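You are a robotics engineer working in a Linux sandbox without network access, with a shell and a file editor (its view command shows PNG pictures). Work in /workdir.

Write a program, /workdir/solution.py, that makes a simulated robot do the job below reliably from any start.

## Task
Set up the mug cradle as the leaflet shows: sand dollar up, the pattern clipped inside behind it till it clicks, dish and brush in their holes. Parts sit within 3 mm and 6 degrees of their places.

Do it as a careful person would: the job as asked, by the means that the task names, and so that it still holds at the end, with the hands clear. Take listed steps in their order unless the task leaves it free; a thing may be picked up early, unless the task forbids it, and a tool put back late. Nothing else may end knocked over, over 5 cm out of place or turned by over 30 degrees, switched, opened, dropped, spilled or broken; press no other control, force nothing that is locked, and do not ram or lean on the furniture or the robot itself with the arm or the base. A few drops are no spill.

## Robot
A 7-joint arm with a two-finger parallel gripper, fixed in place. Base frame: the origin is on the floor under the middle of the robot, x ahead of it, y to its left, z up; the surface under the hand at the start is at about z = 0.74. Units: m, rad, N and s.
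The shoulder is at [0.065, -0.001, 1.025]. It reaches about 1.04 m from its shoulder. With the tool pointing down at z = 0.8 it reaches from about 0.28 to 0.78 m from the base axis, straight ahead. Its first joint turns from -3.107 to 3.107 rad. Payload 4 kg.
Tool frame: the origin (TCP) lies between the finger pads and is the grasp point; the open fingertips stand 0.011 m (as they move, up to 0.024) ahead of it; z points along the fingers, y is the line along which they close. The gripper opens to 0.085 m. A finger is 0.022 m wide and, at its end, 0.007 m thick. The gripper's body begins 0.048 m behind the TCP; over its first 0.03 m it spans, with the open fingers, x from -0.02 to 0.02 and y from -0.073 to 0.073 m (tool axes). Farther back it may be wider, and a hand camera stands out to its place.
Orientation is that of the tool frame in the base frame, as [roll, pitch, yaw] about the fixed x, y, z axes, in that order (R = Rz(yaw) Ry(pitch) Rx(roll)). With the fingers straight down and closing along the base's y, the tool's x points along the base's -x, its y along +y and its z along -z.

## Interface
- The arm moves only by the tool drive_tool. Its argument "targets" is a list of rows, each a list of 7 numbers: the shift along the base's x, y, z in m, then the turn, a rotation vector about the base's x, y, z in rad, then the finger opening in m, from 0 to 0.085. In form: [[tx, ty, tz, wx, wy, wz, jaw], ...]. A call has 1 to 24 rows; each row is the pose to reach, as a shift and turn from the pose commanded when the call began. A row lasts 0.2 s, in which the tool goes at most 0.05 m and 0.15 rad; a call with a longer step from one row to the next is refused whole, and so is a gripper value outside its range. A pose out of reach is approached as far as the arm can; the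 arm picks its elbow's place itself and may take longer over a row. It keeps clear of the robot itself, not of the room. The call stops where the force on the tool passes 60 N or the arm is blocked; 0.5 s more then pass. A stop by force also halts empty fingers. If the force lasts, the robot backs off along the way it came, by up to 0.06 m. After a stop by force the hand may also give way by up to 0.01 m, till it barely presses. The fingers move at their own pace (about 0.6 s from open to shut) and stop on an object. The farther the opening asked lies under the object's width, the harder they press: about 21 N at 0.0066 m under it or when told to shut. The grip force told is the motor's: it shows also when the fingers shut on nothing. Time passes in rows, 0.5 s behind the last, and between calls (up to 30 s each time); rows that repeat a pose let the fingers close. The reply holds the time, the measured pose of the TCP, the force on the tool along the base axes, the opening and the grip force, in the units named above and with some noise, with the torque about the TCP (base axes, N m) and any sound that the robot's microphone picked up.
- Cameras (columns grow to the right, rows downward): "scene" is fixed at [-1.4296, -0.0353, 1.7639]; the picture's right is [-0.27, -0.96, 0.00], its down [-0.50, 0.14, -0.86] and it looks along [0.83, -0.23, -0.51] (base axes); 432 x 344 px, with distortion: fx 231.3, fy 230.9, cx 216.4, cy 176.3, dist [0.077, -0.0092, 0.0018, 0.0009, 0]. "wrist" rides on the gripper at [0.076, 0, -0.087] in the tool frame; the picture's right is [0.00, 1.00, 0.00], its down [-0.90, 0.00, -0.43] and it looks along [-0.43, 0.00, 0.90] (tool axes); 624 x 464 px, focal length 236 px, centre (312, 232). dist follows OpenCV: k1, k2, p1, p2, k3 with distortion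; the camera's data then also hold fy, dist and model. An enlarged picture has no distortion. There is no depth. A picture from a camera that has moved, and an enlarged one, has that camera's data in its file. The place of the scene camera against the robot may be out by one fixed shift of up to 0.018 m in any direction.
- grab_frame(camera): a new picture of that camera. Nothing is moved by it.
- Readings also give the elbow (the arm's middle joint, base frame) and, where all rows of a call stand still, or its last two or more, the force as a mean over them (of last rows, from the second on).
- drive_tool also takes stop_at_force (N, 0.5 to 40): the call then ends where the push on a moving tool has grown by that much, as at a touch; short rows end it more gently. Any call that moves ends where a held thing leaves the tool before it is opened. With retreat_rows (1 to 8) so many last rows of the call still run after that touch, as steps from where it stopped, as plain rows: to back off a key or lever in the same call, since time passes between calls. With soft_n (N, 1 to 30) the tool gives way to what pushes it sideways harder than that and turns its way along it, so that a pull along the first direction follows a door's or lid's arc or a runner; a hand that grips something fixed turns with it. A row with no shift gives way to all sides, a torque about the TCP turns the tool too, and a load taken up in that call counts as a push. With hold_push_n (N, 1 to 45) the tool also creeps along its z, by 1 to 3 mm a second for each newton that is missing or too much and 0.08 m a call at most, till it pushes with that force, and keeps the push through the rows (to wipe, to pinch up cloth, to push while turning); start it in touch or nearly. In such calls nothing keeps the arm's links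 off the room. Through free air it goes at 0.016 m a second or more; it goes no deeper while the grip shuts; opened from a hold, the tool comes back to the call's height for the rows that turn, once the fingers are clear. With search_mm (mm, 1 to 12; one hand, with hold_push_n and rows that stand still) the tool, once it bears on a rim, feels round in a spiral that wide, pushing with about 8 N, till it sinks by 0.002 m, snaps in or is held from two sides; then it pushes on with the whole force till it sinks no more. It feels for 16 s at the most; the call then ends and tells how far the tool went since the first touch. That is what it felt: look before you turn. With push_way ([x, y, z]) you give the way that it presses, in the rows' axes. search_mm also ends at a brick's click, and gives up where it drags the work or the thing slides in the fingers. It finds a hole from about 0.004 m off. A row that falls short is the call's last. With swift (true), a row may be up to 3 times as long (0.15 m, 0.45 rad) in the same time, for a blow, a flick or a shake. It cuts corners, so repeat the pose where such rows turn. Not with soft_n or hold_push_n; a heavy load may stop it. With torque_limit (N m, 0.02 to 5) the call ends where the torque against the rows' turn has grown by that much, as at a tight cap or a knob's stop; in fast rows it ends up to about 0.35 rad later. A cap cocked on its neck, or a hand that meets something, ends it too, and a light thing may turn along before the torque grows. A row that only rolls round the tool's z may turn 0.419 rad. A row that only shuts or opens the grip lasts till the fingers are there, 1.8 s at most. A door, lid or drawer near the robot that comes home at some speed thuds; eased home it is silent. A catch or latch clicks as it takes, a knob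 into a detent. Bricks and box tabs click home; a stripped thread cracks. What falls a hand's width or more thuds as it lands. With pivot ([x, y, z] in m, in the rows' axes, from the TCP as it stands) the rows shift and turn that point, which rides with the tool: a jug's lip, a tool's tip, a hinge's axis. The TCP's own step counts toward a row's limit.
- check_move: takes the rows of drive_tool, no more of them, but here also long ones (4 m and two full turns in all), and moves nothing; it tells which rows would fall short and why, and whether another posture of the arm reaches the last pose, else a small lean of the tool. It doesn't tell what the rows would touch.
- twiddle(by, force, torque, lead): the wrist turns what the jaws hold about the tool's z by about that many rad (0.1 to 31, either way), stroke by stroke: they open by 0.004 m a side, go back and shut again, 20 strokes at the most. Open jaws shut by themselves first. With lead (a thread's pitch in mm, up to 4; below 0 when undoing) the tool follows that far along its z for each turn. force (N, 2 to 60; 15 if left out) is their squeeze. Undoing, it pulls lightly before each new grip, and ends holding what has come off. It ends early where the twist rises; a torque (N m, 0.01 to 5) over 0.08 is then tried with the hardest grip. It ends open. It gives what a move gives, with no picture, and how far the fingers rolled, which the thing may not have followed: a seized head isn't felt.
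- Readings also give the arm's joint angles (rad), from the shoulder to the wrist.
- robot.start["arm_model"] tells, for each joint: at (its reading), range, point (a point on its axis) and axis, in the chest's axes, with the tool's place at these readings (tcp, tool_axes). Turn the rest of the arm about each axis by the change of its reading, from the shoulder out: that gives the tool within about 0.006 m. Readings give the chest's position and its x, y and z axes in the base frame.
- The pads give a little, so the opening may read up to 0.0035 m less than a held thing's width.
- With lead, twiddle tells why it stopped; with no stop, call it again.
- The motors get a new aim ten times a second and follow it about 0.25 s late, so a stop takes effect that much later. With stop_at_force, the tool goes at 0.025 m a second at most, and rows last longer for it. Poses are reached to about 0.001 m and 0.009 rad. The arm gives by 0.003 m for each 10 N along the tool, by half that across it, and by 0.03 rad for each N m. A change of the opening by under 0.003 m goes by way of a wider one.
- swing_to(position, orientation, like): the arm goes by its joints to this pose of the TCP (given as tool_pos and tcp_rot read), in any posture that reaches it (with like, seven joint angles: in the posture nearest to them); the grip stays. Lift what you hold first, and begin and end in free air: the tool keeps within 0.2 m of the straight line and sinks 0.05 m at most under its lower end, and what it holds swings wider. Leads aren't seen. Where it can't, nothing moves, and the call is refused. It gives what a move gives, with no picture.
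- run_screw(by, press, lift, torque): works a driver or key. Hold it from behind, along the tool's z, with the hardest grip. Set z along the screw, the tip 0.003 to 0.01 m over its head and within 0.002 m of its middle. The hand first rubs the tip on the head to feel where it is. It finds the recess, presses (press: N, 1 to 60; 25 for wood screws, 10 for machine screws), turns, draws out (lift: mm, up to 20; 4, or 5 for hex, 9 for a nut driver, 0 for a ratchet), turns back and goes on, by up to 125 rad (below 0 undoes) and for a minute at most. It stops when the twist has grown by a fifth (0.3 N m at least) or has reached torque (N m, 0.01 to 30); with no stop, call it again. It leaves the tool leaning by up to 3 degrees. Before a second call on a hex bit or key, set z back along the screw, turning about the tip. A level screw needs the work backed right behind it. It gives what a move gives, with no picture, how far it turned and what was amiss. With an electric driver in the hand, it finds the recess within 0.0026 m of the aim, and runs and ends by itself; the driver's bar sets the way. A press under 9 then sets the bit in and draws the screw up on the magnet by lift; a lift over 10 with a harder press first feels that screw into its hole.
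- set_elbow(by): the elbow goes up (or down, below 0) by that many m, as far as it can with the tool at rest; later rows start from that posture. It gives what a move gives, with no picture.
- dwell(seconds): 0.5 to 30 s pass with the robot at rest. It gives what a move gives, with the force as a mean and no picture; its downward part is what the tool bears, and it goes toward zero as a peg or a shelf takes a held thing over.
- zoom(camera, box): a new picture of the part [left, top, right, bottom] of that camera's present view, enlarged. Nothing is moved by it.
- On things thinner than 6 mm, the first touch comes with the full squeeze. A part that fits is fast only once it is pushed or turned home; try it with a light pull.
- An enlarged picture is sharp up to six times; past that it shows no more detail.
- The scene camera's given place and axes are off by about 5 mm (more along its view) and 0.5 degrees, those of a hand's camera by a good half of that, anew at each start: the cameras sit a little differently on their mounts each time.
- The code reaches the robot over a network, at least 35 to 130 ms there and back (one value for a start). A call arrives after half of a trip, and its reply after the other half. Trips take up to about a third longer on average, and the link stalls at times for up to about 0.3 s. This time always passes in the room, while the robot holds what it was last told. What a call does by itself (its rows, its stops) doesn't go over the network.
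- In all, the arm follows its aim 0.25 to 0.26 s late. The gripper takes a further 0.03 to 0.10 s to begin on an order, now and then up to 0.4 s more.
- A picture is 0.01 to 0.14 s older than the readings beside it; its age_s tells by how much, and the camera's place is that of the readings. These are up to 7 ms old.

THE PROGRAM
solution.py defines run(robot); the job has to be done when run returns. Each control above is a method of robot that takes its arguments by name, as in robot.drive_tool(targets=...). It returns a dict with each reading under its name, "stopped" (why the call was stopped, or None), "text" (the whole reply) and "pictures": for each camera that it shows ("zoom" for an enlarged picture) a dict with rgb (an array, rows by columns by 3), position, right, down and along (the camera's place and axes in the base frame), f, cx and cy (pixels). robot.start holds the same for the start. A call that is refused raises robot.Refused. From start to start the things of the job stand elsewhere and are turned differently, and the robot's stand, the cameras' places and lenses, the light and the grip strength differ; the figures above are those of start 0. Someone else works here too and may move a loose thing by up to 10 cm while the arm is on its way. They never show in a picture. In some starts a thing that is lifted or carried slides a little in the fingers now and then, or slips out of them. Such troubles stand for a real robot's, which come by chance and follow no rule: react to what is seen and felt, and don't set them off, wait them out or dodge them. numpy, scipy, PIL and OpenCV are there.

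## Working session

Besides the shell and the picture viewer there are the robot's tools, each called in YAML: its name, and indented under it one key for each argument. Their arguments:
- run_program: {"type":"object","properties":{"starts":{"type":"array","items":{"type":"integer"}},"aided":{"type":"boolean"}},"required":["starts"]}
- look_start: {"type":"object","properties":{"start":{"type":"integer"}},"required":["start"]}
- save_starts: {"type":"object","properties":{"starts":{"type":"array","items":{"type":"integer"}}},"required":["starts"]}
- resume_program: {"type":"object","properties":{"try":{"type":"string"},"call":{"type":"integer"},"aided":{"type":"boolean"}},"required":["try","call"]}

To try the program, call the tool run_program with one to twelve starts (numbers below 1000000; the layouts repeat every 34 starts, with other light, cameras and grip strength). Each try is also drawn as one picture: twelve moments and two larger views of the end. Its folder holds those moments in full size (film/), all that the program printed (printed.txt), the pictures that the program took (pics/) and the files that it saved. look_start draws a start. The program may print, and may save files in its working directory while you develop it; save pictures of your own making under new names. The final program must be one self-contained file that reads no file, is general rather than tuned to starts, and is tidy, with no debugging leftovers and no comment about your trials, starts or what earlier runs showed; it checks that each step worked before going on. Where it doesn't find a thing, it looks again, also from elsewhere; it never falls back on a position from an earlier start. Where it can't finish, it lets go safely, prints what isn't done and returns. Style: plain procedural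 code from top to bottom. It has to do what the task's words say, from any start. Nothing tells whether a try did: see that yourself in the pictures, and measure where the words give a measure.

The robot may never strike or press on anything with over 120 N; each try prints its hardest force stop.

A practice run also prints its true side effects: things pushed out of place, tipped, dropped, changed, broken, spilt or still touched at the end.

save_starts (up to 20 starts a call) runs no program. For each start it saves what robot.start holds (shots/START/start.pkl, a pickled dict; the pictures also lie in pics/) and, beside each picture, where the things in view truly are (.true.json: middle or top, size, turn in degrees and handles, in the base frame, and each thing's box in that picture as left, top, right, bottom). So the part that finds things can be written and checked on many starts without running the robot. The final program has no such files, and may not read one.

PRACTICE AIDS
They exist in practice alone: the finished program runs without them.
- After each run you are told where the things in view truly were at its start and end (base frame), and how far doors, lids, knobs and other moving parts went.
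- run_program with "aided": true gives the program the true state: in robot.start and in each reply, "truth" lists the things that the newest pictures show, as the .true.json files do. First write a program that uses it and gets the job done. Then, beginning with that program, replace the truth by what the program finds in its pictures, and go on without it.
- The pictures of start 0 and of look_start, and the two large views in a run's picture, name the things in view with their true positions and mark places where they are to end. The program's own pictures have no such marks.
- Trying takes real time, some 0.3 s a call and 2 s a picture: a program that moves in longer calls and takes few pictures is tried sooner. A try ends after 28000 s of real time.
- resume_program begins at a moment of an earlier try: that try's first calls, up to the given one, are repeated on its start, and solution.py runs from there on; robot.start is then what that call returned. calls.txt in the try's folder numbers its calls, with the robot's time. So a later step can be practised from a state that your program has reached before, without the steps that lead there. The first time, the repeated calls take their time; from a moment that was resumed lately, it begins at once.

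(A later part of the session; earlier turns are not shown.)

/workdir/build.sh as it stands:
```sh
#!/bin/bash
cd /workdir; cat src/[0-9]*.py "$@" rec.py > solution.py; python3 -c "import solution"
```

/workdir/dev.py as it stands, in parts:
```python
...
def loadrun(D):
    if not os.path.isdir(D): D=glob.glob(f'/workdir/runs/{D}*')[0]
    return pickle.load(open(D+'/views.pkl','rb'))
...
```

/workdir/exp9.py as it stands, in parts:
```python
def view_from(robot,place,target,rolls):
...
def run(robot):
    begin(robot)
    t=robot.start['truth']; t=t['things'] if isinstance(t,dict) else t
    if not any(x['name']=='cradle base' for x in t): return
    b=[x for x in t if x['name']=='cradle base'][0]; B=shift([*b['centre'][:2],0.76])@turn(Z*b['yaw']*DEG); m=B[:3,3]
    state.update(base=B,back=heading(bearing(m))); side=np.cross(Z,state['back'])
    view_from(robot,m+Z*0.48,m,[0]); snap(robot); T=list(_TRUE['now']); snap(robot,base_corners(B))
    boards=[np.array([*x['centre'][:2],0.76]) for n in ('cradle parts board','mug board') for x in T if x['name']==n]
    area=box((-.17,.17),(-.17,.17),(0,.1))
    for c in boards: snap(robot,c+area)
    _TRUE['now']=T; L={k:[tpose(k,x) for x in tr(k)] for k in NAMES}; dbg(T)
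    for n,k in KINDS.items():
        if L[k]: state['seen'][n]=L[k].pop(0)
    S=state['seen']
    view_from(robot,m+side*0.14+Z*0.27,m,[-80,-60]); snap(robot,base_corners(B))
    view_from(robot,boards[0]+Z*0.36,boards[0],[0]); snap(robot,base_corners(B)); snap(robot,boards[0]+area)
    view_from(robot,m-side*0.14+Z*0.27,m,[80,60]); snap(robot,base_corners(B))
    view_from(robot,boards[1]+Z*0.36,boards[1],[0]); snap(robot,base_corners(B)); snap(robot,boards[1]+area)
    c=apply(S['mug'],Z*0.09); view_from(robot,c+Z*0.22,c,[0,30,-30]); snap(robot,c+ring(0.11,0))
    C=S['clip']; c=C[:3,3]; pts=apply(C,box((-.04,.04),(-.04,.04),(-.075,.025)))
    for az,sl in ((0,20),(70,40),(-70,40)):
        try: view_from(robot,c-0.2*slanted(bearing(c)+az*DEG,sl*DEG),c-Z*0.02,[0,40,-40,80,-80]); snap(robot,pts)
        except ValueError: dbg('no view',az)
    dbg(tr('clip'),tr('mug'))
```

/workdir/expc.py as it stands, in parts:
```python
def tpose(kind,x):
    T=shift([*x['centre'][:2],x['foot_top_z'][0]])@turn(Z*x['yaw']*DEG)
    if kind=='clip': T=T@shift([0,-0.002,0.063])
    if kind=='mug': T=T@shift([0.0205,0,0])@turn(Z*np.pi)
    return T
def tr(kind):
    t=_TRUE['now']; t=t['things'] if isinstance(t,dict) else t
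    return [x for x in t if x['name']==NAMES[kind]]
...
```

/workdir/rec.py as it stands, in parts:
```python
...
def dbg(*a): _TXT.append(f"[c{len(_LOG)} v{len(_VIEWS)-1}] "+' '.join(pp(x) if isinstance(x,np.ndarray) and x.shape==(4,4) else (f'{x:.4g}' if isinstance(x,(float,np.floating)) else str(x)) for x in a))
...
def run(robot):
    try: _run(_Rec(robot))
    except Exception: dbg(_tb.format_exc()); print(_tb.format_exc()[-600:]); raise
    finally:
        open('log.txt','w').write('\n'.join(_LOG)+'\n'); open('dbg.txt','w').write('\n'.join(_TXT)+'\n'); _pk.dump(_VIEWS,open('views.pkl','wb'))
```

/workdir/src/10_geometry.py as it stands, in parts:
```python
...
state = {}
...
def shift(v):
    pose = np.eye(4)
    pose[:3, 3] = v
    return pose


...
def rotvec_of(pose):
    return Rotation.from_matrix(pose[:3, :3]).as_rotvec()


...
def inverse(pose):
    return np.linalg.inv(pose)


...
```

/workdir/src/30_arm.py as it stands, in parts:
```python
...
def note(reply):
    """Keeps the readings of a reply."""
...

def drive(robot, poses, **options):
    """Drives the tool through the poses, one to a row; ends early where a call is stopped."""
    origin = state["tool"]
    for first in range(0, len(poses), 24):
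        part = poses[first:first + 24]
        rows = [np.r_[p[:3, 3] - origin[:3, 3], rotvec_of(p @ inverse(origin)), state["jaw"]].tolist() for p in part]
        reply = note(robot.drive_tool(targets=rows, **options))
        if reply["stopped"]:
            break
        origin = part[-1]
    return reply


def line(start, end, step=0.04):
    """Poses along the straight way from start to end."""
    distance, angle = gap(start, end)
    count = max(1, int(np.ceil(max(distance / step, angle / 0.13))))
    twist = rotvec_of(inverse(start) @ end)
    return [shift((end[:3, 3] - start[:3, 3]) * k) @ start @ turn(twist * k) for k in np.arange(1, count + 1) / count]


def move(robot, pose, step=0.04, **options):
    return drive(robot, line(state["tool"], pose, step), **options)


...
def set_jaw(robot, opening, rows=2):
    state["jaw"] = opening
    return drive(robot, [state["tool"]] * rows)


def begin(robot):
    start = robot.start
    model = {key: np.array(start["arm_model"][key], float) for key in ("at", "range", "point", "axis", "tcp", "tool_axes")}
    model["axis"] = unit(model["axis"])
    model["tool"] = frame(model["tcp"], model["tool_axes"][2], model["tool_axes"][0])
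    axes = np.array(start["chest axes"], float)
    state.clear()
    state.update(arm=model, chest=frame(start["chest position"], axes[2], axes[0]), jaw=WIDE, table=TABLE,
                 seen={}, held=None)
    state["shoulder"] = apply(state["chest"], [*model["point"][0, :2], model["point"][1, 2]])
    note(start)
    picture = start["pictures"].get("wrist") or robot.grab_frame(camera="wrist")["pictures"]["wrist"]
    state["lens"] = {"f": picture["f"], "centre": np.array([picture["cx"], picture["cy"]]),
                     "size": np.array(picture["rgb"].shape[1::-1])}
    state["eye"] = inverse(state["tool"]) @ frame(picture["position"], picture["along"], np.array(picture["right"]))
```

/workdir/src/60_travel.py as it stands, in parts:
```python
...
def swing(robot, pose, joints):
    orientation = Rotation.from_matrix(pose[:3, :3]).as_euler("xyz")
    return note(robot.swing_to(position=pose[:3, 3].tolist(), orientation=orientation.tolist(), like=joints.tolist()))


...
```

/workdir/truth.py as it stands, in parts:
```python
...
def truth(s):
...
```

run_program:
  starts: [0,6,7,10,11,24]
  aided: true

```text
start 0: the program crashed; ended at 13 s after 8 calls; force stops 0; side effects: none; picture: runs/015_start0/film.png
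truly, at the start (base frame, m): cradle base middle [0.327, 0.411, 0.75], turned -150.0 degrees; notched saddle middle [0.049, 0.691, 0.779], turned -54.0 degrees; red peg middle [0.081, 0.546, 0.787], turned -54.0 degrees; notched saddle middle [0.085, 0.642, 0.779], turned -54.0 degrees; red peg middle [0.178, 0.618, 0.787], turned -54.0 degrees; frosted glass mug middle [0.489, 0.233, 0.805], turned -25.0 degrees; paint dish middle [0.451, 0.126, 0.77], turned -45.0 degrees; cradle parts board middle [0.091, 0.634, 0.749], turned -54.0 degrees
truly, at the end (base frame, m): cradle base middle [0.327, 0.411, 0.75], turned -150.0 degrees; notched saddle middle [0.049, 0.691, 0.779], turned -54.0 degrees; red peg middle [0.081, 0.546, 0.787], turned -54.0 degrees; notched saddle middle [0.085, 0.642, 0.779], turned -54.0 degrees; red peg middle [0.178, 0.618, 0.787], turned -54.0 degrees; frosted glass mug middle [0.489, 0.233, 0.805], turned -25.0 degrees; paint dish middle [0.451, 0.126, 0.77], turned -45.0 degrees; chubby blue brush middle [0.518, 0.066, 0.821], turned -45.0 degrees; cradle parts board middle [0.091, 0.634, 0.749], turned -54.0 degrees; leaflet middle [0.532, 0.639, 0.873], turned -52.0 degrees
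Traceback (most recent call last):
  File "solution.py", line 847, in run
    try: _run(_Rec(robot))
         ~~~~^^^^^^^^^^^^^
  File "solution.py", line 803, in run
    view_from(robot,boards[0]+Z*0.36,boards[0],[0]); snap(robot,base_corners(B)); snap(robot,boards[0]+area)
                    ~~~~~~^^^
IndexError: list index out of range

Traceback (most recent call last):
  File "solution.py", line 847, in run
    try: _run(_Rec(robot))
         ~~~~^^^^^^^^^^^^^
  File "solution.py", line 803, in run
    view_from(robot,boards[0]+Z*0.36,boards[0],[0]); snap(robot,base_corners(B)); snap(robot,boards[0]+area)
                    ~~~~~~^^^
IndexError: list index out of range

start 6: the program crashed; ended at 13 s after 8 calls; force stops 0; side effects: none; picture: runs/015_start6/film.png
truly, at the start (base frame, m): cradle base middle [0.387, 0.416, 0.75], turned -45.0 degrees; notched saddle middle [0.111, 0.666, 0.779], turned -52.0 degrees; red peg middle [0.147, 0.522, 0.787], turned -52.0 degrees; notched saddle middle [0.148, 0.619, 0.779], turned -52.0 degrees; red peg middle [0.242, 0.596, 0.787], turned -52.0 degrees; frosted glass mug middle [0.549, 0.231, 0.805], turned -25.0 degrees; paint dish middle [0.51, 0.124, 0.77], turned -45.0 degrees; chubby blue brush middle [0.577, 0.063, 0.821], turned -45.0 degrees; pattern clip middle [0.703, 0.209, 0.816], turned -45.0 degrees; mug board middle [0.574, 0.187, 0.789], turned -45.0 degrees; cradle parts board middle [0.154, 0.611, 0.749], turned -52.0 degrees
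truly, at the end (base frame, m): cradle base middle [0.387, 0.416, 0.75], turned -45.0 degrees; notched saddle middle [0.111, 0.666, 0.779], turned -52.0 degrees; red peg middle [0.147, 0.522, 0.787], turned -52.0 degrees; notched saddle middle [0.148, 0.619, 0.779], turned -52.0 degrees; frosted glass mug middle [0.549, 0.231, 0.805], turned -25.0 degrees; paint dish middle [0.51, 0.124, 0.77], turned -45.0 degrees; chubby blue brush middle [0.577, 0.063, 0.821], turned -45.0 degrees; pattern clip middle [0.703, 0.209, 0.816], turned -45.0 degrees; cradle parts board middle [0.154, 0.611, 0.749], turned -52.0 degrees; leaflet middle [0.581, 0.633, 0.873], turned -57.0 degrees
Traceback (most recent call last):
  File "solution.py", line 847, in run
    try: _run(_Rec(robot))
         ~~~~^^^^^^^^^^^^^
  File "solution.py", line 803, in run
    view_from(robot,boards[0]+Z*0.36,boards[0],[0]); snap(robot,base_corners(B)); snap(robot,boards[0]+area)
                    ~~~~~~^^^
IndexError: list index out of range

Traceback (most recent call last):
  File "solution.py", line 847, in run
    try: _run(_Rec(robot))
         ~~~~^^^^^^^^^^^^^
  File "solution.py", line 803, in run
    view_from(robot,boards[0]+Z*0.36,boards[0],[0]); snap(robot,base_corners(B)); snap(robot,boards[0]+area)
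                    ~~~~~~^^^
IndexError: list index out of range

start 7: the program crashed; ended at 13 s after 8 calls; force stops 0; side effects: none; picture: runs/015_start7/film.png
truly, at the start (base frame, m): cradle base middle [0.434, 0.195, 0.75], turned -92.0 degrees; notched saddle middle [0.504, 0.589, 0.779], turned -99.0 degrees; red peg middle [0.425, 0.465, 0.787], turned -99.0 degrees; notched saddle middle [0.495, 0.53, 0.779], turned -99.0 degrees; red peg middle [0.543, 0.447, 0.787], turned -99.0 degrees; frosted glass mug middle [0.543, -0.081, 0.805], turned -77.0 degrees; paint dish middle [0.434, -0.117, 0.77], turned -97.0 degrees; chubby blue brush middle [0.428, -0.207, 0.821], turned -97.0 degrees; pattern clip middle [0.603, -0.228, 0.798], turned 97.0 degrees; mug board middle [0.524, -0.128, 0.789], turned -97.0 degrees
truly, at the end (base frame, m): cradle base middle [0.434, 0.195, 0.75], turned -92.0 degrees; notched saddle middle [0.504, 0.589, 0.779], turned -99.0 degrees; red peg middle [0.425, 0.465, 0.787], turned -99.0 degrees; notched saddle middle [0.495, 0.53, 0.779], turned -99.0 degrees; red peg middle [0.543, 0.447, 0.787], turned -99.0 degrees; frosted glass mug middle [0.543, -0.081, 0.805], turned -77.0 degrees; paint dish middle [0.434, -0.117, 0.77], turned -97.0 degrees; chubby blue brush middle [0.428, -0.207, 0.821], turned -97.0 degrees; pattern clip middle [0.603, -0.228, 0.798], turned 97.0 degrees; cradle parts board middle [0.494, 0.52, 0.749], turned -99.0 degrees
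Traceback (most recent call last):
  File "solution.py", line 847, in run
    try: _run(_Rec(robot))
         ~~~~^^^^^^^^^^^^^
  File "solution.py", line 803, in run
    view_from(robot,boards[0]+Z*0.36,boards[0],[0]); snap(robot,base_corners(B)); snap(robot,boards[0]+area)
                    ~~~~~~^^^
IndexError: list index out of range

Traceback (most recent call last):
  File "solution.py", line 847, in run
    try: _run(_Rec(robot))
         ~~~~^^^^^^^^^^^^^
  File "solution.py", line 803, in run
    view_from(robot,boards[0]+Z*0.36,boards[0],[0]); snap(robot,base_corners(B)); snap(robot,boards[0]+area)
                    ~~~~~~^^^
IndexError: list index out of range

start 10: the program crashed; ended at 11 s after 7 calls; force stops 0; side effects: none; picture: runs/015_start10/film.png
truly, at the start (base frame, m): cradle base middle [0.317, 0.416, 0.75], turned -45.0 degrees; notched saddle middle [0.014, 0.696, 0.779], turned -50.0 degrees; red peg middle [0.054, 0.554, 0.787], turned -50.0 degrees; notched saddle middle [0.052, 0.65, 0.779], turned -50.0 degrees; red peg middle [0.147, 0.631, 0.787], turned -50.0 degrees; frosted glass mug middle [0.511, 0.264, 0.805], turned -27.0 degrees; paint dish middle [0.468, 0.158, 0.77], turned -47.0 degrees; chubby blue brush middle [0.533, 0.096, 0.821], turned -47.0 degrees; pattern clip middle [0.676, 0.243, 0.798], turned -46.0 degrees; mug board middle [0.535, 0.22, 0.789], turned -47.0 degrees; leaflet middle [0.542, 0.612, 0.873], turned -46.0 degrees
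truly, at the end (base frame, m): cradle base middle [0.317, 0.416, 0.75], turned -45.0 degrees; notched saddle middle [0.014, 0.696, 0.779], turned -50.0 degrees; red peg middle [0.054, 0.554, 0.787], turned -50.0 degrees; notched saddle middle [0.052, 0.65, 0.779], turned -50.0 degrees; red peg middle [0.147, 0.631, 0.787], turned -50.0 degrees; frosted glass mug middle [0.511, 0.264, 0.805], turned -27.0 degrees; paint dish middle [0.468, 0.158, 0.77], turned -47.0 degrees; chubby blue brush middle [0.533, 0.096, 0.821], turned -47.0 degrees; cradle parts board middle [0.059, 0.642, 0.749], turned -50.0 degrees; leaflet middle [0.542, 0.612, 0.873], turned -46.0 degrees
Traceback (most recent call last):
  File "solution.py", line 847, in run
    try: _run(_Rec(robot))
         ~~~~^^^^^^^^^^^^^
  File "solution.py", line 803, in run
    view_from(robot,boards[0]+Z*0.36,boards[0],[0]); snap(robot,base_corners(B)); snap(robot,boards[0]+area)
                    ~~~~~~^^^
IndexError: list index out of range

Traceback (most recent call last):
  File "solution.py", line 847, in run
    try: _run(_Rec(robot))
         ~~~~^^^^^^^^^^^^^
  File "solution.py", line 803, in run
    view_from(robot,boards[0]+Z*0.36,boards[0],[0]); snap(robot,base_corners(B)); snap(robot,boards[0]+area)
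                    ~~~~~~^^^
IndexError: list index out of range

start 11: the program crashed; ended at 11 s after 7 calls; force stops 0; side effects: none; picture: runs/015_start11/film.png
truly, at the start (base frame, m): cradle base middle [0.252, 0.431, 0.75], turned 70.0 degrees; notched saddle middle [-0.026, 0.714, 0.779], turned -36.0 degrees; red peg middle [0.048, 0.586, 0.787], turned -36.0 degrees; notched saddle middle [0.022, 0.679, 0.779], turned -36.0 degrees; red peg middle [0.118, 0.684, 0.787], turned -36.0 degrees; frosted glass mug middle [0.465, 0.278, 0.805], turned -26.0 degrees; paint dish middle [0.425, 0.171, 0.77], turned -46.0 degrees; chubby blue brush middle [0.491, 0.109, 0.821], turned -46.0 degrees; pattern clip middle [0.619, 0.254, 0.816], turned -46.0 degrees; cradle parts board middle [0.031, 0.673, 0.749], turned -36.0 degrees
truly, at the end (base frame, m): cradle base middle [0.252, 0.431, 0.75], turned 70.0 degrees; notched saddle middle [-0.026, 0.714, 0.779], turned -36.0 degrees; notched saddle middle [0.022, 0.679, 0.779], turned -36.0 degrees; red peg middle [0.118, 0.684, 0.787], turned -36.0 degrees; frosted glass mug middle [0.465, 0.278, 0.805], turned -26.0 degrees; paint dish middle [0.425, 0.171, 0.77], turned -46.0 degrees; chubby blue brush middle [0.491, 0.109, 0.821], turned -46.0 degrees; pattern clip middle [0.619, 0.254, 0.816], turned -46.0 degrees; cradle parts board middle [0.031, 0.673, 0.749], turned -36.0 degrees; leaflet middle [0.487, 0.632, 0.873], turned -43.0 degrees
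Traceback (most recent call last):
  File "solution.py", line 847, in run
    try: _run(_Rec(robot))
         ~~~~^^^^^^^^^^^^^
  File "solution.py", line 803, in run
    view_from(robot,boards[0]+Z*0.36,boards[0],[0]); snap(robot,base_corners(B)); snap(robot,boards[0]+area)
                    ~~~~~~^^^
IndexError: list index out of range

Traceback (most recent call last):
  File "solution.py", line 847, in run
    try: _run(_Rec(robot))
         ~~~~^^^^^^^^^^^^^
  File "solution.py", line 803, in run
    view_from(robot,boards[0]+Z*0.36,boards[0],[0]); snap(robot,base_corners(B)); snap(robot,boards[0]+area)
                    ~~~~~~^^^
IndexError: list index out of range

start 24: the program crashed; ended at 14 s after 8 calls; force stops 0; side effects: none; picture: runs/015_start24/film.png
truly, at the start (base frame, m): cradle base middle [0.39, 0.422, 0.75], turned -127.0 degrees; notched saddle middle [0.131, 0.73, 0.779], turned -51.0 degrees; red peg middle [0.17, 0.587, 0.787], turned -51.0 degrees; notched saddle middle [0.169, 0.683, 0.779], turned -51.0 degrees; red peg middle [0.263, 0.663, 0.787], turned -51.0 degrees; frosted glass mug middle [0.602, 0.298, 0.805], turned -67.0 degrees; paint dish middle [0.547, 0.165, 0.77], turned -51.0 degrees; chubby blue brush middle [0.608, 0.098, 0.821], turned -51.0 degrees; pattern clip middle [0.748, 0.231, 0.816], turned -51.0 degrees; cradle parts board middle [0.175, 0.675, 0.749], turned -51.0 degrees
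truly, at the end (base frame, m): cradle base middle [0.39, 0.422, 0.75], turned -127.0 degrees; notched saddle middle [0.131, 0.73, 0.779], turned -51.0 degrees; red peg middle [0.17, 0.587, 0.787], turned -51.0 degrees; notched saddle middle [0.169, 0.683, 0.779], turned -51.0 degrees; red peg middle [0.263, 0.663, 0.787], turned -51.0 degrees; frosted glass mug middle [0.602, 0.298, 0.805], turned -67.0 degrees; paint dish middle [0.547, 0.165, 0.77], turned -51.0 degrees; chubby blue brush middle [0.608, 0.098, 0.821], turned -51.0 degrees; pattern clip middle [0.748, 0.231, 0.816], turned -51.0 degrees; cradle parts board middle [0.175, 0.675, 0.749], turned -51.0 degrees; leaflet middle [0.617, 0.638, 0.873], turned -49.0 degrees
Traceback (most recent call last):
  File "solution.py", line 847, in run
    try: _run(_Rec(robot))
         ~~~~^^^^^^^^^^^^^
  File "solution.py", line 803, in run
    view_from(robot,boards[0]+Z*0.36,boards[0],[0]); snap(robot,base_corners(B)); snap(robot,boards[0]+area)
                    ~~~~~~^^^
IndexError: list index out of range

Traceback (most recent call last):
  File "solution.py", line 847, in run
    try: _run(_Rec(robot))
         ~~~~^^^^^^^^^^^^^
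  File "solution.py", line 803, in run
    view_from(robot,boards[0]+Z*0.36,boards[0],[0]); snap(robot,base_corners(B)); snap(robot,boards[0]+area)
                    ~~~~~~^^^
IndexError: list index out of range
```

```bash
cd /workdir; ls runs; for d in runs/01[5-9]* runs/020*; do echo $d; grep -v "^\[c[0-9]* v[0-9]*\] \[{" $d/dbg.txt | cut -c1-200; done
```

```text
003_start1
004_start1
005_start1
006_start1
007_start1
008_start1
009_start1
010_start1
011_start1
012_start1
013_start1
014_start1
015_start0
015_start10
015_start11
015_start24
015_start6
015_start7
runs/015_start0
[c2 v-1] settle [-0.46  0.15  0.46] [-0.52  0.07  0.35] [ 1.29  0.19  0.36  1.34 -0.06  1.52 -0.04] [ 1.01  0.19  0.    1.33  0.01  1.52 -0.11]
[c7 v1] settle [ 0.44 -0.36  0.11] [ 0.25 -0.38  0.23] [ 1.59  0.77  0.02  1.28  0.46  1.45 -1.9 ] [ 1.58  0.77  0.    1.29  0.47  1.45 -1.9 ]
[c8 v2] Traceback (most recent call last):
  File "solution.py", line 847, in run
    try: _run(_Rec(robot))
         ~~~~^^^^^^^^^^^^^
  File "solution.py", line 803, in run
    view_from(robot,boards[0]+Z*0.36,boards[0],[0]); snap(robot,base_corners(B)); snap(robot,boards[0]+area)
                    ~~~~~~^^^
IndexError: list index out of range

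runs/015_start10
[c2 v-1] settle [ 0.43 -0.15  0.44] [ 0.58 -0.27  0.55] [ 1.24  0.19  0.26  1.34 -0.04  1.52 -0.07] [ 1.04  0.19  0.    1.33  0.01  1.52 -0.12]
[c6 v1] settle [-0.16  1.12 -0.67] [ 0.26  1.31 -0.73] [ 1.85  0.8   0.48  1.29  0.17  1.38 -1.67] [ 1.61  0.77  0.    1.28  0.46  1.45 -1.91]
[c7 v2] Traceback (most recent call last):
  File "solution.py", line 847, in run
    try: _run(_Rec(robot))
         ~~~~^^^^^^^^^^^^^
  File "solution.py", line 803, in run
    view_from(robot,boards[0]+Z*0.36,boards[0],[0]); snap(robot,base_corners(B)); snap(robot,boards[0]+area)
                    ~~~~~~^^^
IndexError: list index out of range

runs/015_start11
[c2 v-1] settle [-0.74  0.47  0.54] [-1.05  0.62  1.01] [ 1.43  0.14  0.31  1.4  -0.04  1.51 -0.08] [ 1.18  0.14  0.    1.39  0.01  1.51 -0.14]
[c6 v1] settle [ 0.98 -1.15 -1.79] [ 0.85 -1.36 -1.8 ] [ 1.91  0.76  0.28  1.33  0.3   1.39 -1.79] [ 1.75  0.75  0.    1.34  0.46  1.43 -1.93]
[c7 v2] Traceback (most recent call last):
  File "solution.py", line 847, in run
    try: _run(_Rec(robot))
         ~~~~^^^^^^^^^^^^^
  File "solution.py", line 803, in run
    view_from(robot,boards[0]+Z*0.36,boards[0],[0]); snap(robot,base_corners(B)); snap(robot,boards[0]+area)
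                    ~~~~~~^^^
IndexError: list index out of range

runs/015_start24
[c2 v-1] settle [ 1.16  0.01 -1.22] [ 1.09 -0.2  -1.23] [ 1.21  0.31  0.44  1.19 -0.13  1.57  0.02] [ 0.92  0.3   0.    1.18  0.01  1.56 -0.1 ]
[c7 v1] settle [-0.04 -0.04 -0.26] [-0.26  0.03 -0.02] [ 1.47  0.86  0.02  1.11  0.47  1.51 -1.84] [ 1.46  0.86  0.    1.11  0.48  1.51 -1.84]
[c8 v2] Traceback (most recent call last):
  File "solution.py", line 847, in run
    try: _run(_Rec(robot))
         ~~~~^^^^^^^^^^^^^
  File "solution.py", line 803, in run
    view_from(robot,boards[0]+Z*0.36,boards[0],[0]); snap(robot,base_corners(B)); snap(robot,boards[0]+area)
                    ~~~~~~^^^
IndexError: list index out of range

runs/015_start6
[c2 v-1] settle [-0.1   0.42  0.37] [0.09 0.5  0.59] [ 1.07  0.28  0.22  1.22 -0.05  1.55 -0.04] [ 0.92  0.28  0.    1.21  0.01  1.55 -0.1 ]
[c7 v1] settle [ 0.1   0.46 -0.23] [ 0.07  0.54 -0.11] [ 1.47  0.84  0.02  1.14  0.47  1.49 -1.84] [ 1.46  0.85  0.    1.13  0.48  1.5  -1.85]
[c8 v2] Traceback (most recent call last):
  File "solution.py", line 847, in run
    try: _run(_Rec(robot))
         ~~~~^^^^^^^^^^^^^
  File "solution.py", line 803, in run
    view_from(robot,boards[0]+Z*0.36,boards[0],[0]); snap(robot,base_corners(B)); snap(robot,boards[0]+area)
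                    ~~~~~~^^^
IndexError: list index out of range

runs/015_start7
[c3 v-1] settle [-0.82 -0.62  1.08] [-1.02 -0.38  0.95] [ 0.5   0.02  0.    1.53  0.01  1.49 -0.07] [ 0.5   0.02  0.    1.52  0.01  1.5  -0.07]
[c7 v1] settle [ 2.35 -0.24 -0.83] [ 2.66 -0.08 -0.96] [ 1.22  0.63  0.11  1.56  0.4   1.32 -1.92] [ 1.16  0.63  0.    1.56  0.46  1.34 -1.98]
[c8 v2] Traceback (most recent call last):
  File "solution.py", line 847, in run
    try: _run(_Rec(robot))
         ~~~~^^^^^^^^^^^^^
  File "solution.py", line 803, in run
    view_from(robot,boards[0]+Z*0.36,boards[0],[0]); snap(robot,base_corners(B)); snap(robot,boards[0]+area)
                    ~~~~~~^^^
IndexError: list index out of range

runs/020*grep: runs/020*/dbg.txt: No such file or directory
```

```bash
cd /workdir && python3 - <<'E'
s=open('rec.py').read()
s=s.replace("print(_tb.format_exc()[-600:]); raise","print('CRASH',_tb.format_exc()[-200:])")
open('rec.py','w').write(s)
s=open('src/30_arm.py').read()
a=s.index('def drive('); b=s.index('def line(')
s=s[:a]+'''def drive(robot, poses, **options):
    """Drives the tool through the poses, one to a row; ends early where a call is stopped."""
    for first in range(0, len(poses), 24):
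        part, aim = poses[first:first + 24], state["aim"]
        rows = [np.r_[p[:3, 3] - aim[:3, 3], rotvec_of(p @ inverse(aim)), state["jaw"]].tolist() for p in part]
        reply = note(robot.drive_tool(targets=rows, **options))
        astray = reply["stopped"] or "hold_push_n" in options or "fell short" in reply["text"]
        state["aim"] = state["tool"] if astray else part[-1]
        if astray:
            break
    return reply


'''+s[b:]
s=s.replace('line(state["tool"], pose, step)','line(state["aim"], pose, step)').replace('[state["tool"]] * rows','[state["aim"]] * rows')
s=s.replace("    note(start)\n","    note(start)\n    state[\"aim\"] = state[\"tool\"]\n")
open('src/30_arm.py','w').write(s)
s=open('src/60_travel.py').read()
s=s.replace("    return note(robot.swing_to(position=pose[:3, 3].tolist(), orientation=orientation.tolist(), like=joints.tolist()))","    reply = note(robot.swing_to(position=pose[:3, 3].tolist(), orientation=orientation.tolist(), like=joints.tolist()))\n    state[\"aim\"] = state[\"tool\"] if reply[\"stopped\"] else pose")
open('src/60_travel.py','w').write(s)
from truth import truth
T={}
for st in (0,6,7,10,11,24):
    t=truth(st); T[st]=[{k:x[k] for k in ('name','centre','yaw','foot_top_z')} for v in t.values() for x in v]; print(st,{k:len(v) for k,v in t.items()})
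s=open('exp9.py').read()
s=s.replace("T=list(_TRUE['now']);","T=[t for t in ALL.values() if any(x['centre']==b['centre'] for x in t)][0]; T=T+[x for x in _TRUE['now'] if x['name'] not in [y['name'] for y in T]];")
s=s.replace("    area=","    if len(boards)<2: boards.append(m-side*0.3)\n    area=")
s=s.replace("    C=S['clip'];","    C=S['clip'] if 'clip' in S else tpose('clip',tr('clip')[0]);")
open('exp9.py','w').write(s+f'ALL={T}\n')
E
./build.sh expc.py exp9.py; grep -h "stopped\|short" runs/*/log.txt | sed 's/.*\] \(stopped\|.*short\)/\1/' | cut -c1-330 | sed 's/[0-9]\+/N/g' | sort | uniq -c; python3 -c "
from dev import *
V=loadrun('015_start0'); print([x['name'] for x in V[0]['truth']],[x['name'] for x in V[1]['truth']])"
```

```text
0 {'cradle base': 1, 'cradle parts board': 1, 'frosted glass mug': 1, 'notched saddle': 2, 'paint dish': 1, 'red peg': 2}
6 {'chubby blue brush': 1, 'cradle base': 1, 'cradle parts board': 1, 'frosted glass mug': 1, 'mug board': 1, 'notched saddle': 2, 'paint dish': 1, 'pattern clip': 1, 'red peg': 2}
7 {'chubby blue brush': 1, 'cradle base': 1, 'frosted glass mug': 1, 'mug board': 1, 'notched saddle': 2, 'paint dish': 1, 'pattern clip': 1, 'red peg': 2}
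10 {'chubby blue brush': 1, 'cradle base': 1, 'frosted glass mug': 1, 'leaflet': 1, 'mug board': 1, 'notched saddle': 2, 'paint dish': 1, 'pattern clip': 1, 'red peg': 2}
11 {'chubby blue brush': 1, 'cradle base': 1, 'cradle parts board': 1, 'frosted glass mug': 1, 'notched saddle': 2, 'paint dish': 1, 'pattern clip': 1, 'red peg': 2}
24 {'chubby blue brush': 1, 'cradle base': 1, 'cradle parts board': 1, 'frosted glass mug': 1, 'notched saddle': 2, 'paint dish': 1, 'pattern clip': 1, 'red peg': 2}
      3 stopped in row N: the force on the tool changed by as much as was asked; the commanded pose now lies on the row's line, as far along as the tool got ["joints allow a turn about the tool's z of: [N.N, -N.N]", "stopped in row N: the force on the tool changed by as much as was asked; the commanded pose now lies on the row's l
      1 stopped in row N: the force on the tool changed by as much as was asked; the commanded pose now lies on the row's line, as far along as the tool got ["joints allow a turn about the tool's z of: [N.N, -N.N]", "stopped in row N: the force on the tool changed by as much as was asked; the commanded pose now lies on the row's li
      1 stopped in row N: the force on the tool changed by as much as was asked; the commanded pose now lies on the row's line, as far along as the tool got ["joints allow a turn about the tool's z of: [N.N, -N.N]", "stopped in row N: the force on the tool changed by as much as was asked; the commanded pose now lies on the row's lin
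      3 stopped in row N: the force on the tool changed by as much as was asked; the commanded pose now lies on the row's line, as far along as the tool got ["stopped in row N: the force on the tool changed by as much as was asked; the commanded pose now lies on the row's line, as far along as the tool got"] run/run/move/drive
['cradle base', 'notched saddle', 'red peg', 'notched saddle', 'red peg', 'frosted glass mug', 'paint dish', 'chubby blue brush', 'pattern clip'] ['cradle base', 'notched saddle', 'red peg', 'notched saddle', 'red peg', 'frosted glass mug', 'paint dish', 'chubby blue brush', 'pattern clip']
```

```bash
cd /workdir && python3 - <<'E'
s=open('exp9.py').read()
s=s.replace("    if len(boards)<2: boards.append(m-side*0.3)\n","    boards=[m+side*0.31,m-side*0.31]\n")
s=s.replace("    dbg(tr('clip'),tr('mug'))\n","""    dbg(tr('clip'),tr('mug'))
    if b['yaw']==-150:
        view_from(robot,m+Z*0.4,m,[0]); P=state['aim']
        r=move(robot,shift(state['back']*0.4+Z*0.1)@P); dbg(r['stopped'],r['text'][-600:],state['tool'],state['aim'])
        r=move(robot,P); dbg(r['stopped'],state['tool'],P)
""")
open('exp9.py','w').write(s)
E
./build.sh expc.py exp9.py
```

```text
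(no output)
```

run_program:
  starts: [0,6,7,10,11,24]
  aided: true

```text
start 0: the program ran to its end; ended at 55 s after 38 calls; force stops 0; side effects: none; picture: runs/016_start0/film.png
truly, at the start (base frame, m): cradle base middle [0.327, 0.411, 0.75], turned -150.0 degrees; notched saddle middle [0.049, 0.691, 0.779], turned -54.0 degrees; red peg middle [0.081, 0.546, 0.787], turned -54.0 degrees; notched saddle middle [0.085, 0.642, 0.779], turned -54.0 degrees; red peg middle [0.178, 0.618, 0.787], turned -54.0 degrees; frosted glass mug middle [0.489, 0.233, 0.805], turned -25.0 degrees; paint dish middle [0.451, 0.126, 0.77], turned -45.0 degrees; cradle parts board middle [0.091, 0.634, 0.749], turned -54.0 degrees
truly, at the end (base frame, m): cradle base middle [0.327, 0.411, 0.75], turned -150.0 degrees; notched saddle middle [0.049, 0.691, 0.779], turned -54.0 degrees; red peg middle [0.081, 0.546, 0.787], turned -54.0 degrees; notched saddle middle [0.085, 0.642, 0.779], turned -54.0 degrees; red peg middle [0.178, 0.618, 0.787], turned -54.0 degrees; frosted glass mug middle [0.489, 0.233, 0.805], turned -25.0 degrees; paint dish middle [0.451, 0.126, 0.77], turned -45.0 degrees; chubby blue brush middle [0.518, 0.066, 0.821], turned -45.0 degrees; pattern clip middle [0.644, 0.212, 0.816], turned -45.0 degrees; mug board middle [0.515, 0.189, 0.789], turned -45.0 degrees

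start 6: the program ran to its end; ended at 46 s after 35 calls; force stops 0; side effects: none; picture: runs/016_start6/film.png
truly, at the start (base frame, m): cradle base middle [0.387, 0.416, 0.75], turned -45.0 degrees; notched saddle middle [0.111, 0.666, 0.779], turned -52.0 degrees; red peg middle [0.147, 0.522, 0.787], turned -52.0 degrees; notched saddle middle [0.148, 0.619, 0.779], turned -52.0 degrees; red peg middle [0.242, 0.596, 0.787], turned -52.0 degrees; frosted glass mug middle [0.549, 0.231, 0.805], turned -25.0 degrees; paint dish middle [0.51, 0.124, 0.77], turned -45.0 degrees; chubby blue brush middle [0.577, 0.063, 0.821], turned -45.0 degrees; pattern clip middle [0.703, 0.209, 0.816], turned -45.0 degrees; mug board middle [0.574, 0.187, 0.789], turned -45.0 degrees; cradle parts board middle [0.154, 0.611, 0.749], turned -52.0 degrees
truly, at the end (base frame, m): cradle base middle [0.387, 0.416, 0.75], turned -45.0 degrees; notched saddle middle [0.111, 0.666, 0.779], turned -52.0 degrees; notched saddle middle [0.148, 0.619, 0.779], turned -52.0 degrees; frosted glass mug middle [0.549, 0.231, 0.805], turned -25.0 degrees; paint dish middle [0.51, 0.124, 0.77], turned -45.0 degrees; chubby blue brush middle [0.577, 0.063, 0.821], turned -45.0 degrees; pattern clip middle [0.703, 0.209, 0.816], turned -45.0 degrees; mug board middle [0.574, 0.187, 0.789], turned -45.0 degrees; leaflet middle [0.581, 0.633, 0.873], turned -57.0 degrees

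start 7: the program ran to its end; ended at 46 s after 34 calls; force stops 0; side effects: none; picture: runs/016_start7/film.png
truly, at the start (base frame, m): cradle base middle [0.434, 0.195, 0.75], turned -92.0 degrees; notched saddle middle [0.504, 0.589, 0.779], turned -99.0 degrees; red peg middle [0.425, 0.465, 0.787], turned -99.0 degrees; notched saddle middle [0.495, 0.53, 0.779], turned -99.0 degrees; red peg middle [0.543, 0.447, 0.787], turned -99.0 degrees; frosted glass mug middle [0.543, -0.081, 0.805], turned -77.0 degrees; paint dish middle [0.434, -0.117, 0.77], turned -97.0 degrees; chubby blue brush middle [0.428, -0.207, 0.821], turned -97.0 degrees; pattern clip middle [0.603, -0.228, 0.798], turned 97.0 degrees; mug board middle [0.524, -0.128, 0.789], turned -97.0 degrees
truly, at the end (base frame, m): cradle base middle [0.434, 0.195, 0.75], turned -92.0 degrees; notched saddle middle [0.504, 0.589, 0.779], turned -99.0 degrees; red peg middle [0.425, 0.465, 0.787], turned -99.0 degrees; notched saddle middle [0.495, 0.53, 0.779], turned -99.0 degrees; red peg middle [0.543, 0.447, 0.787], turned -99.0 degrees; frosted glass mug middle [0.543, -0.081, 0.805], turned -77.0 degrees; paint dish middle [0.434, -0.117, 0.77], turned -97.0 degrees; chubby blue brush middle [0.428, -0.207, 0.821], turned -97.0 degrees; pattern clip middle [0.603, -0.228, 0.798], turned 97.0 degrees; mug board middle [0.524, -0.128, 0.789], turned -97.0 degrees; leaflet middle [0.8, 0.16, 0.873], turned -94.0 degrees; orange t-shirt middle [0.967, -0.209, 0.781], its own corners (two of the hem, then the upper outer ends) [[0.949, -0.24, 0.745], [0.955, -0.181, 0.746], [0.938, -0.113, 0.745], [1.002, -0.272, 0.745]], the middle of its top edge [0.96, -0.175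, 0.802], 16% lying open; grey shirt basket middle [0.963, -0.2, 0.77], turned -90.0 degrees

start 10: the program ran to its end; ended at 41 s after 32 calls; force stops 0; side effects: none; picture: runs/016_start10/film.png
truly, at the start (base frame, m): cradle base middle [0.317, 0.416, 0.75], turned -45.0 degrees; notched saddle middle [0.014, 0.696, 0.779], turned -50.0 degrees; red peg middle [0.054, 0.554, 0.787], turned -50.0 degrees; notched saddle middle [0.052, 0.65, 0.779], turned -50.0 degrees; red peg middle [0.147, 0.631, 0.787], turned -50.0 degrees; frosted glass mug middle [0.511, 0.264, 0.805], turned -27.0 degrees; paint dish middle [0.468, 0.158, 0.77], turned -47.0 degrees; chubby blue brush middle [0.533, 0.096, 0.821], turned -47.0 degrees; pattern clip middle [0.676, 0.243, 0.798], turned -46.0 degrees; mug board middle [0.535, 0.22, 0.789], turned -47.0 degrees; leaflet middle [0.542, 0.612, 0.873], turned -46.0 degrees
truly, at the end (base frame, m): cradle base middle [0.317, 0.416, 0.75], turned -45.0 degrees; notched saddle middle [0.014, 0.696, 0.779], turned -50.0 degrees; red peg middle [0.054, 0.554, 0.787], turned -50.0 degrees; notched saddle middle [0.052, 0.65, 0.779], turned -50.0 degrees; red peg middle [0.147, 0.631, 0.787], turned -50.0 degrees; frosted glass mug middle [0.511, 0.264, 0.805], turned -27.0 degrees; paint dish middle [0.468, 0.158, 0.77], turned -47.0 degrees; chubby blue brush middle [0.533, 0.096, 0.821], turned -47.0 degrees; pattern clip middle [0.676, 0.243, 0.798], turned -46.0 degrees; mug board middle [0.535, 0.22, 0.789], turned -47.0 degrees; leaflet middle [0.542, 0.612, 0.873], turned -46.0 degrees; orange t-shirt middle [0.902, 0.465, 0.781], its own corners (two of the hem, then the upper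 outer ends) [[0.912, 0.43, 0.745], [0.874, 0.477, 0.746], [0.814, 0.513, 0.745], [0.972, 0.445, 0.745]], the middle of its top edge [0.873, 0.484, 0.802], 16% lying open; grey shirt basket middle [0.893, 0.469, 0.77], turned -45.0 degrees

start 11: the program ran to its end; ended at 47 s after 34 calls; force stops 0; side effects: none; picture: runs/016_start11/film.png
truly, at the start (base frame, m): cradle base middle [0.252, 0.431, 0.75], turned 70.0 degrees; notched saddle middle [-0.026, 0.714, 0.779], turned -36.0 degrees; red peg middle [0.048, 0.586, 0.787], turned -36.0 degrees; notched saddle middle [0.022, 0.679, 0.779], turned -36.0 degrees; red peg middle [0.118, 0.684, 0.787], turned -36.0 degrees; frosted glass mug middle [0.465, 0.278, 0.805], turned -26.0 degrees; paint dish middle [0.425, 0.171, 0.77], turned -46.0 degrees; chubby blue brush middle [0.491, 0.109, 0.821], turned -46.0 degrees; pattern clip middle [0.619, 0.254, 0.816], turned -46.0 degrees; cradle parts board middle [0.031, 0.673, 0.749], turned -36.0 degrees
truly, at the end (base frame, m): cradle base middle [0.252, 0.431, 0.75], turned 70.0 degrees; notched saddle middle [-0.026, 0.714, 0.779], turned -36.0 degrees; notched saddle middle [0.022, 0.679, 0.779], turned -36.0 degrees; frosted glass mug middle [0.465, 0.278, 0.805], turned -26.0 degrees; paint dish middle [0.425, 0.171, 0.77], turned -46.0 degrees; chubby blue brush middle [0.491, 0.109, 0.821], turned -46.0 degrees; pattern clip middle [0.619, 0.254, 0.816], turned -46.0 degrees; mug board middle [0.49, 0.233, 0.789], turned -46.0 degrees; leaflet middle [0.487, 0.632, 0.873], turned -43.0 degrees; brown carton back bottom flap middle [0.645, 0.164, 0.531], turned to 0.0 degrees (shut 90.0, open 0.0); orange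 t-shirt middle [0.867, 0.501, 0.781], its own corners (two of the hem, then the upper outer ends) [[0.876, 0.465, 0.745], [0.839, 0.512, 0.746], [0.779, 0.548, 0.745], [0.936, 0.48, 0.745]], the middle of its top edge [0.838, 0.52, 0.802], 16% lying open; grey shirt basket middle [0.858, 0.504, 0.77], turned -45.0 degrees
truly, parts that move: brown carton back bottom flap turns from 90 (shut) to 0 (open) degrees: 0 at the start, 0 to 0 on the way, 0 at the end

start 24: the program ran to its end; ended at 48 s after 34 calls; force stops 0; side effects: none; picture: runs/016_start24/film.png
truly, at the start (base frame, m): cradle base middle [0.39, 0.422, 0.75], turned -127.0 degrees; notched saddle middle [0.131, 0.73, 0.779], turned -51.0 degrees; red peg middle [0.17, 0.587, 0.787], turned -51.0 degrees; notched saddle middle [0.169, 0.683, 0.779], turned -51.0 degrees; red peg middle [0.263, 0.663, 0.787], turned -51.0 degrees; frosted glass mug middle [0.602, 0.298, 0.805], turned -67.0 degrees; paint dish middle [0.547, 0.165, 0.77], turned -51.0 degrees; chubby blue brush middle [0.608, 0.098, 0.821], turned -51.0 degrees; pattern clip middle [0.748, 0.231, 0.816], turned -51.0 degrees; cradle parts board middle [0.175, 0.675, 0.749], turned -51.0 degrees
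truly, at the end (base frame, m): cradle base middle [0.39, 0.422, 0.75], turned -127.0 degrees; notched saddle middle [0.131, 0.73, 0.779], turned -51.0 degrees; notched saddle middle [0.169, 0.683, 0.779], turned -51.0 degrees; frosted glass mug middle [0.602, 0.298, 0.805], turned -67.0 degrees; paint dish middle [0.547, 0.165, 0.77], turned -51.0 degrees; chubby blue brush middle [0.608, 0.098, 0.821], turned -51.0 degrees; pattern clip middle [0.748, 0.231, 0.816], turned -51.0 degrees; mug board middle [0.617, 0.222, 0.789], turned -51.0 degrees; leaflet middle [0.617, 0.638, 0.873], turned -49.0 degrees
```

```bash
cd /workdir; for d in runs/016*; do echo $d; grep -v "^\[c[0-9]* v[0-9]*\] \[{" $d/dbg.txt | grep -v settle | cut -c1-400; done; grep settle runs/016_start{0,11}/dbg.txt -h; grep -c swing runs/016*/log.txt
```

```text
runs/016_start0
[c36 v13]    ! ['out of reach, approached as far as the arm can: row 7 (row 7: joint 4, 6 at its end (1 is at the shoulder); short by 0.033 m and 0.0 rad)']
[c37 v13] None t: 51.2
tool_pos: [0.4242, 0.5321, 1.1204]
tcp_rot: [3.138, -0.101, 0.899]
contact_force: [0.0, 0.3, 0.3]
wrist_torque: [-0.05, 0.02, 0.02]
opening: 0.0854
grip_force: 0.1
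joint angles: [0.979, 0.948, 0.126, 0.093, -0.106, 2.0, -0.063]
elbow: [0.2546, 0.2825, 1.2698]
out of reach, approached as far as the arm can: row 7 (row 7: joint 4, 6 at its end (1 is at the shoulder); short by 0.033 m and 0.0 rad)
joints allow a turn about the tool's z of: [2.967, -3.142]
chest position: [-0.0001, -0.0, 1.0248]
chest axes: [[1.0, 0.0, 0.0], [0.0, 1.0, 0.0], [0.0, 0.0, 1.0]] [ 424.2  532.1 1120.4] [179.8  -5.8  51.5] [ 535.1  671.4 1165.7] [180.   -5.7  51.5]
[c38 v13] None [ 175.3  219.1 1021.3] [179.8  -5.9  51.5] [ 286.   358.4 1065.7] [180.   -5.7  51.5]
runs/016_start10
runs/016_start11
runs/016_start24
runs/016_start6
runs/016_start7
[c2 v-1] settle [-0.28 -0.34 -0.13] [-0.34 -0.42 -0.13] [ 1.29  0.19  0.35  1.34 -0.06  1.52 -0.05] [ 1.01  0.19  0.    1.33  0.01  1.52 -0.11]
[c9 v3] settle [ 0.43  0.27 -0.21] [ 0.1   0.25 -0.05] [ 1.59  0.77  0.02  1.28  0.45  1.44 -1.89] [ 1.58  0.77  0.    1.29  0.47  1.45 -1.9 ]
[c13 v4] settle [-0.58  0.11 -0.16] [-0.48  0.2  -0.05] [ 1.53  0.49 -0.03  1.28  0.03  1.27 -0.13] [ 1.54  0.49  0.    1.27  0.01  1.27 -0.12]
[c17 v6] settle [ 0.   -0.46  0.42] [ 0.44 -0.63  0.48] [ 0.18  0.68 -0.29  1.5  -0.36  1.22  1.71] [ 0.35  0.66  0.    1.51 -0.53  1.29  1.86]
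[c20 v7] settle [-0.15  0.37 -0.82] [-0.12  0.4  -0.21] [ 0.6   0.38  0.28  1.47 -0.11  1.21  0.06] [ 0.41  0.37  0.    1.46  0.    1.2  -0.04]
[c24 v9] settle [ 0.58  0.3  -0.54] [ 0.78  0.51 -0.22] [ 0.66  0.3   0.25  1.75 -0.09  1.    0.03] [ 0.47  0.3   0.    1.75  0.01  0.99 -0.06]
[c27 v10] settle [-0.13  0.29 -0.57] [-0.2   0.39 -0.49] [ 0.52  0.39  0.22  1.94 -0.18  0.41  0.13] [ 0.36  0.4  -0.    1.93  0.04  0.4  -0.08]
[c30 v11] settle [-0.26  0.37 -0.12] [-0.31  0.02 -0.25] [-0.05  0.63  0.09  1.68 -0.89  1.    0.75] [-0.11  0.63  0.    1.68 -0.83  0.97  0.71]
[c33 v12] settle [-0.35 -0.47  0.07] [-0.41 -0.14 -0.33] [ 1.09  0.68  0.45  1.63  0.5   0.88 -0.49] [ 0.81  0.66  0.    1.62  0.8   1.02 -0.72]
[c36 v13] settle [-0.04 -0.1  -0.61] [-0.67  0.05  0.54] [ 1.09  0.2   0.09  1.58 -0.01  1.26 -0.1 ] [ 1.01  0.2   0.    1.57  0.01  1.27 -0.12]
[c2 v-1] settle [-0.74  0.47  0.54] [-1.05  0.62  1.01] [ 1.43  0.14  0.31  1.4  -0.04  1.51 -0.08] [ 1.18  0.14  0.    1.39  0.01  1.51 -0.14]
[c8 v3] settle [ 0.2  -0.5  -0.29] [ 0.12 -0.35 -0.54] [ 1.91  0.75  0.28  1.34  0.3   1.38 -1.79] [ 1.75  0.75  0.    1.34  0.46  1.43 -1.93]
[c11 v4] settle [-0.    0.62 -0.39] [0.06 0.32 0.12] [ 1.53  0.49 -0.31  1.31  0.17  1.27 -0.24] [ 1.72  0.46  0.    1.33  0.01  1.25 -0.12]
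[c16 v6] settle [ 0.35 -0.07 -0.02] [0.27 0.03 0.02] [ 0.48  0.62 -0.01  1.59 -0.52  1.26  1.87] [ 0.48  0.62  0.    1.59 -0.53  1.26  1.87]
[c20 v7] settle [-0.45 -0.08 -0.03] [-0.53 -0.13 -0.04] [ 0.55  0.33 -0.    1.52  0.01  1.19 -0.07] [ 0.55  0.33  0.    1.53  0.01  1.18 -0.06]
[c24 v9] settle [ 0.44 -0.07  0.05] [ 0.44 -0.07  0.05] [ 0.56  0.3  -0.02  1.75  0.02  0.99 -0.09] [ 0.58  0.3   0.    1.75  0.01  0.99 -0.07]
[c27 v10] settle [-1.41 -0.56 -0.46] [-1.36 -1.01 -0.65] [ 0.47  0.38  0.03  1.96  0.03  0.39 -0.08] [ 0.44  0.38 -0.    1.95  0.06  0.39 -0.11]
[c30 v11] settle [-0.68  0.76 -1.39] [-0.61  0.44 -1.64] [-0.17  0.62 -0.19  1.71 -0.73  0.9   0.65] [-0.04  0.61  0.    1.71 -0.84  0.95  0.72]
[c33 v12] settle [-1.19 -1.28  0.96] [-1.3  -0.78  0.68] [ 0.94  0.65  0.07  1.64  0.76  1.   -0.71] [ 0.9   0.65  0.    1.64  0.8   1.03 -0.74]
runs/016_start0/log.txt:2
runs/016_start10/log.txt:0
runs/016_start11/log.txt:2
runs/016_start24/log.txt:2
runs/016_start6/log.txt:3
runs/016_start7/log.txt:1
```

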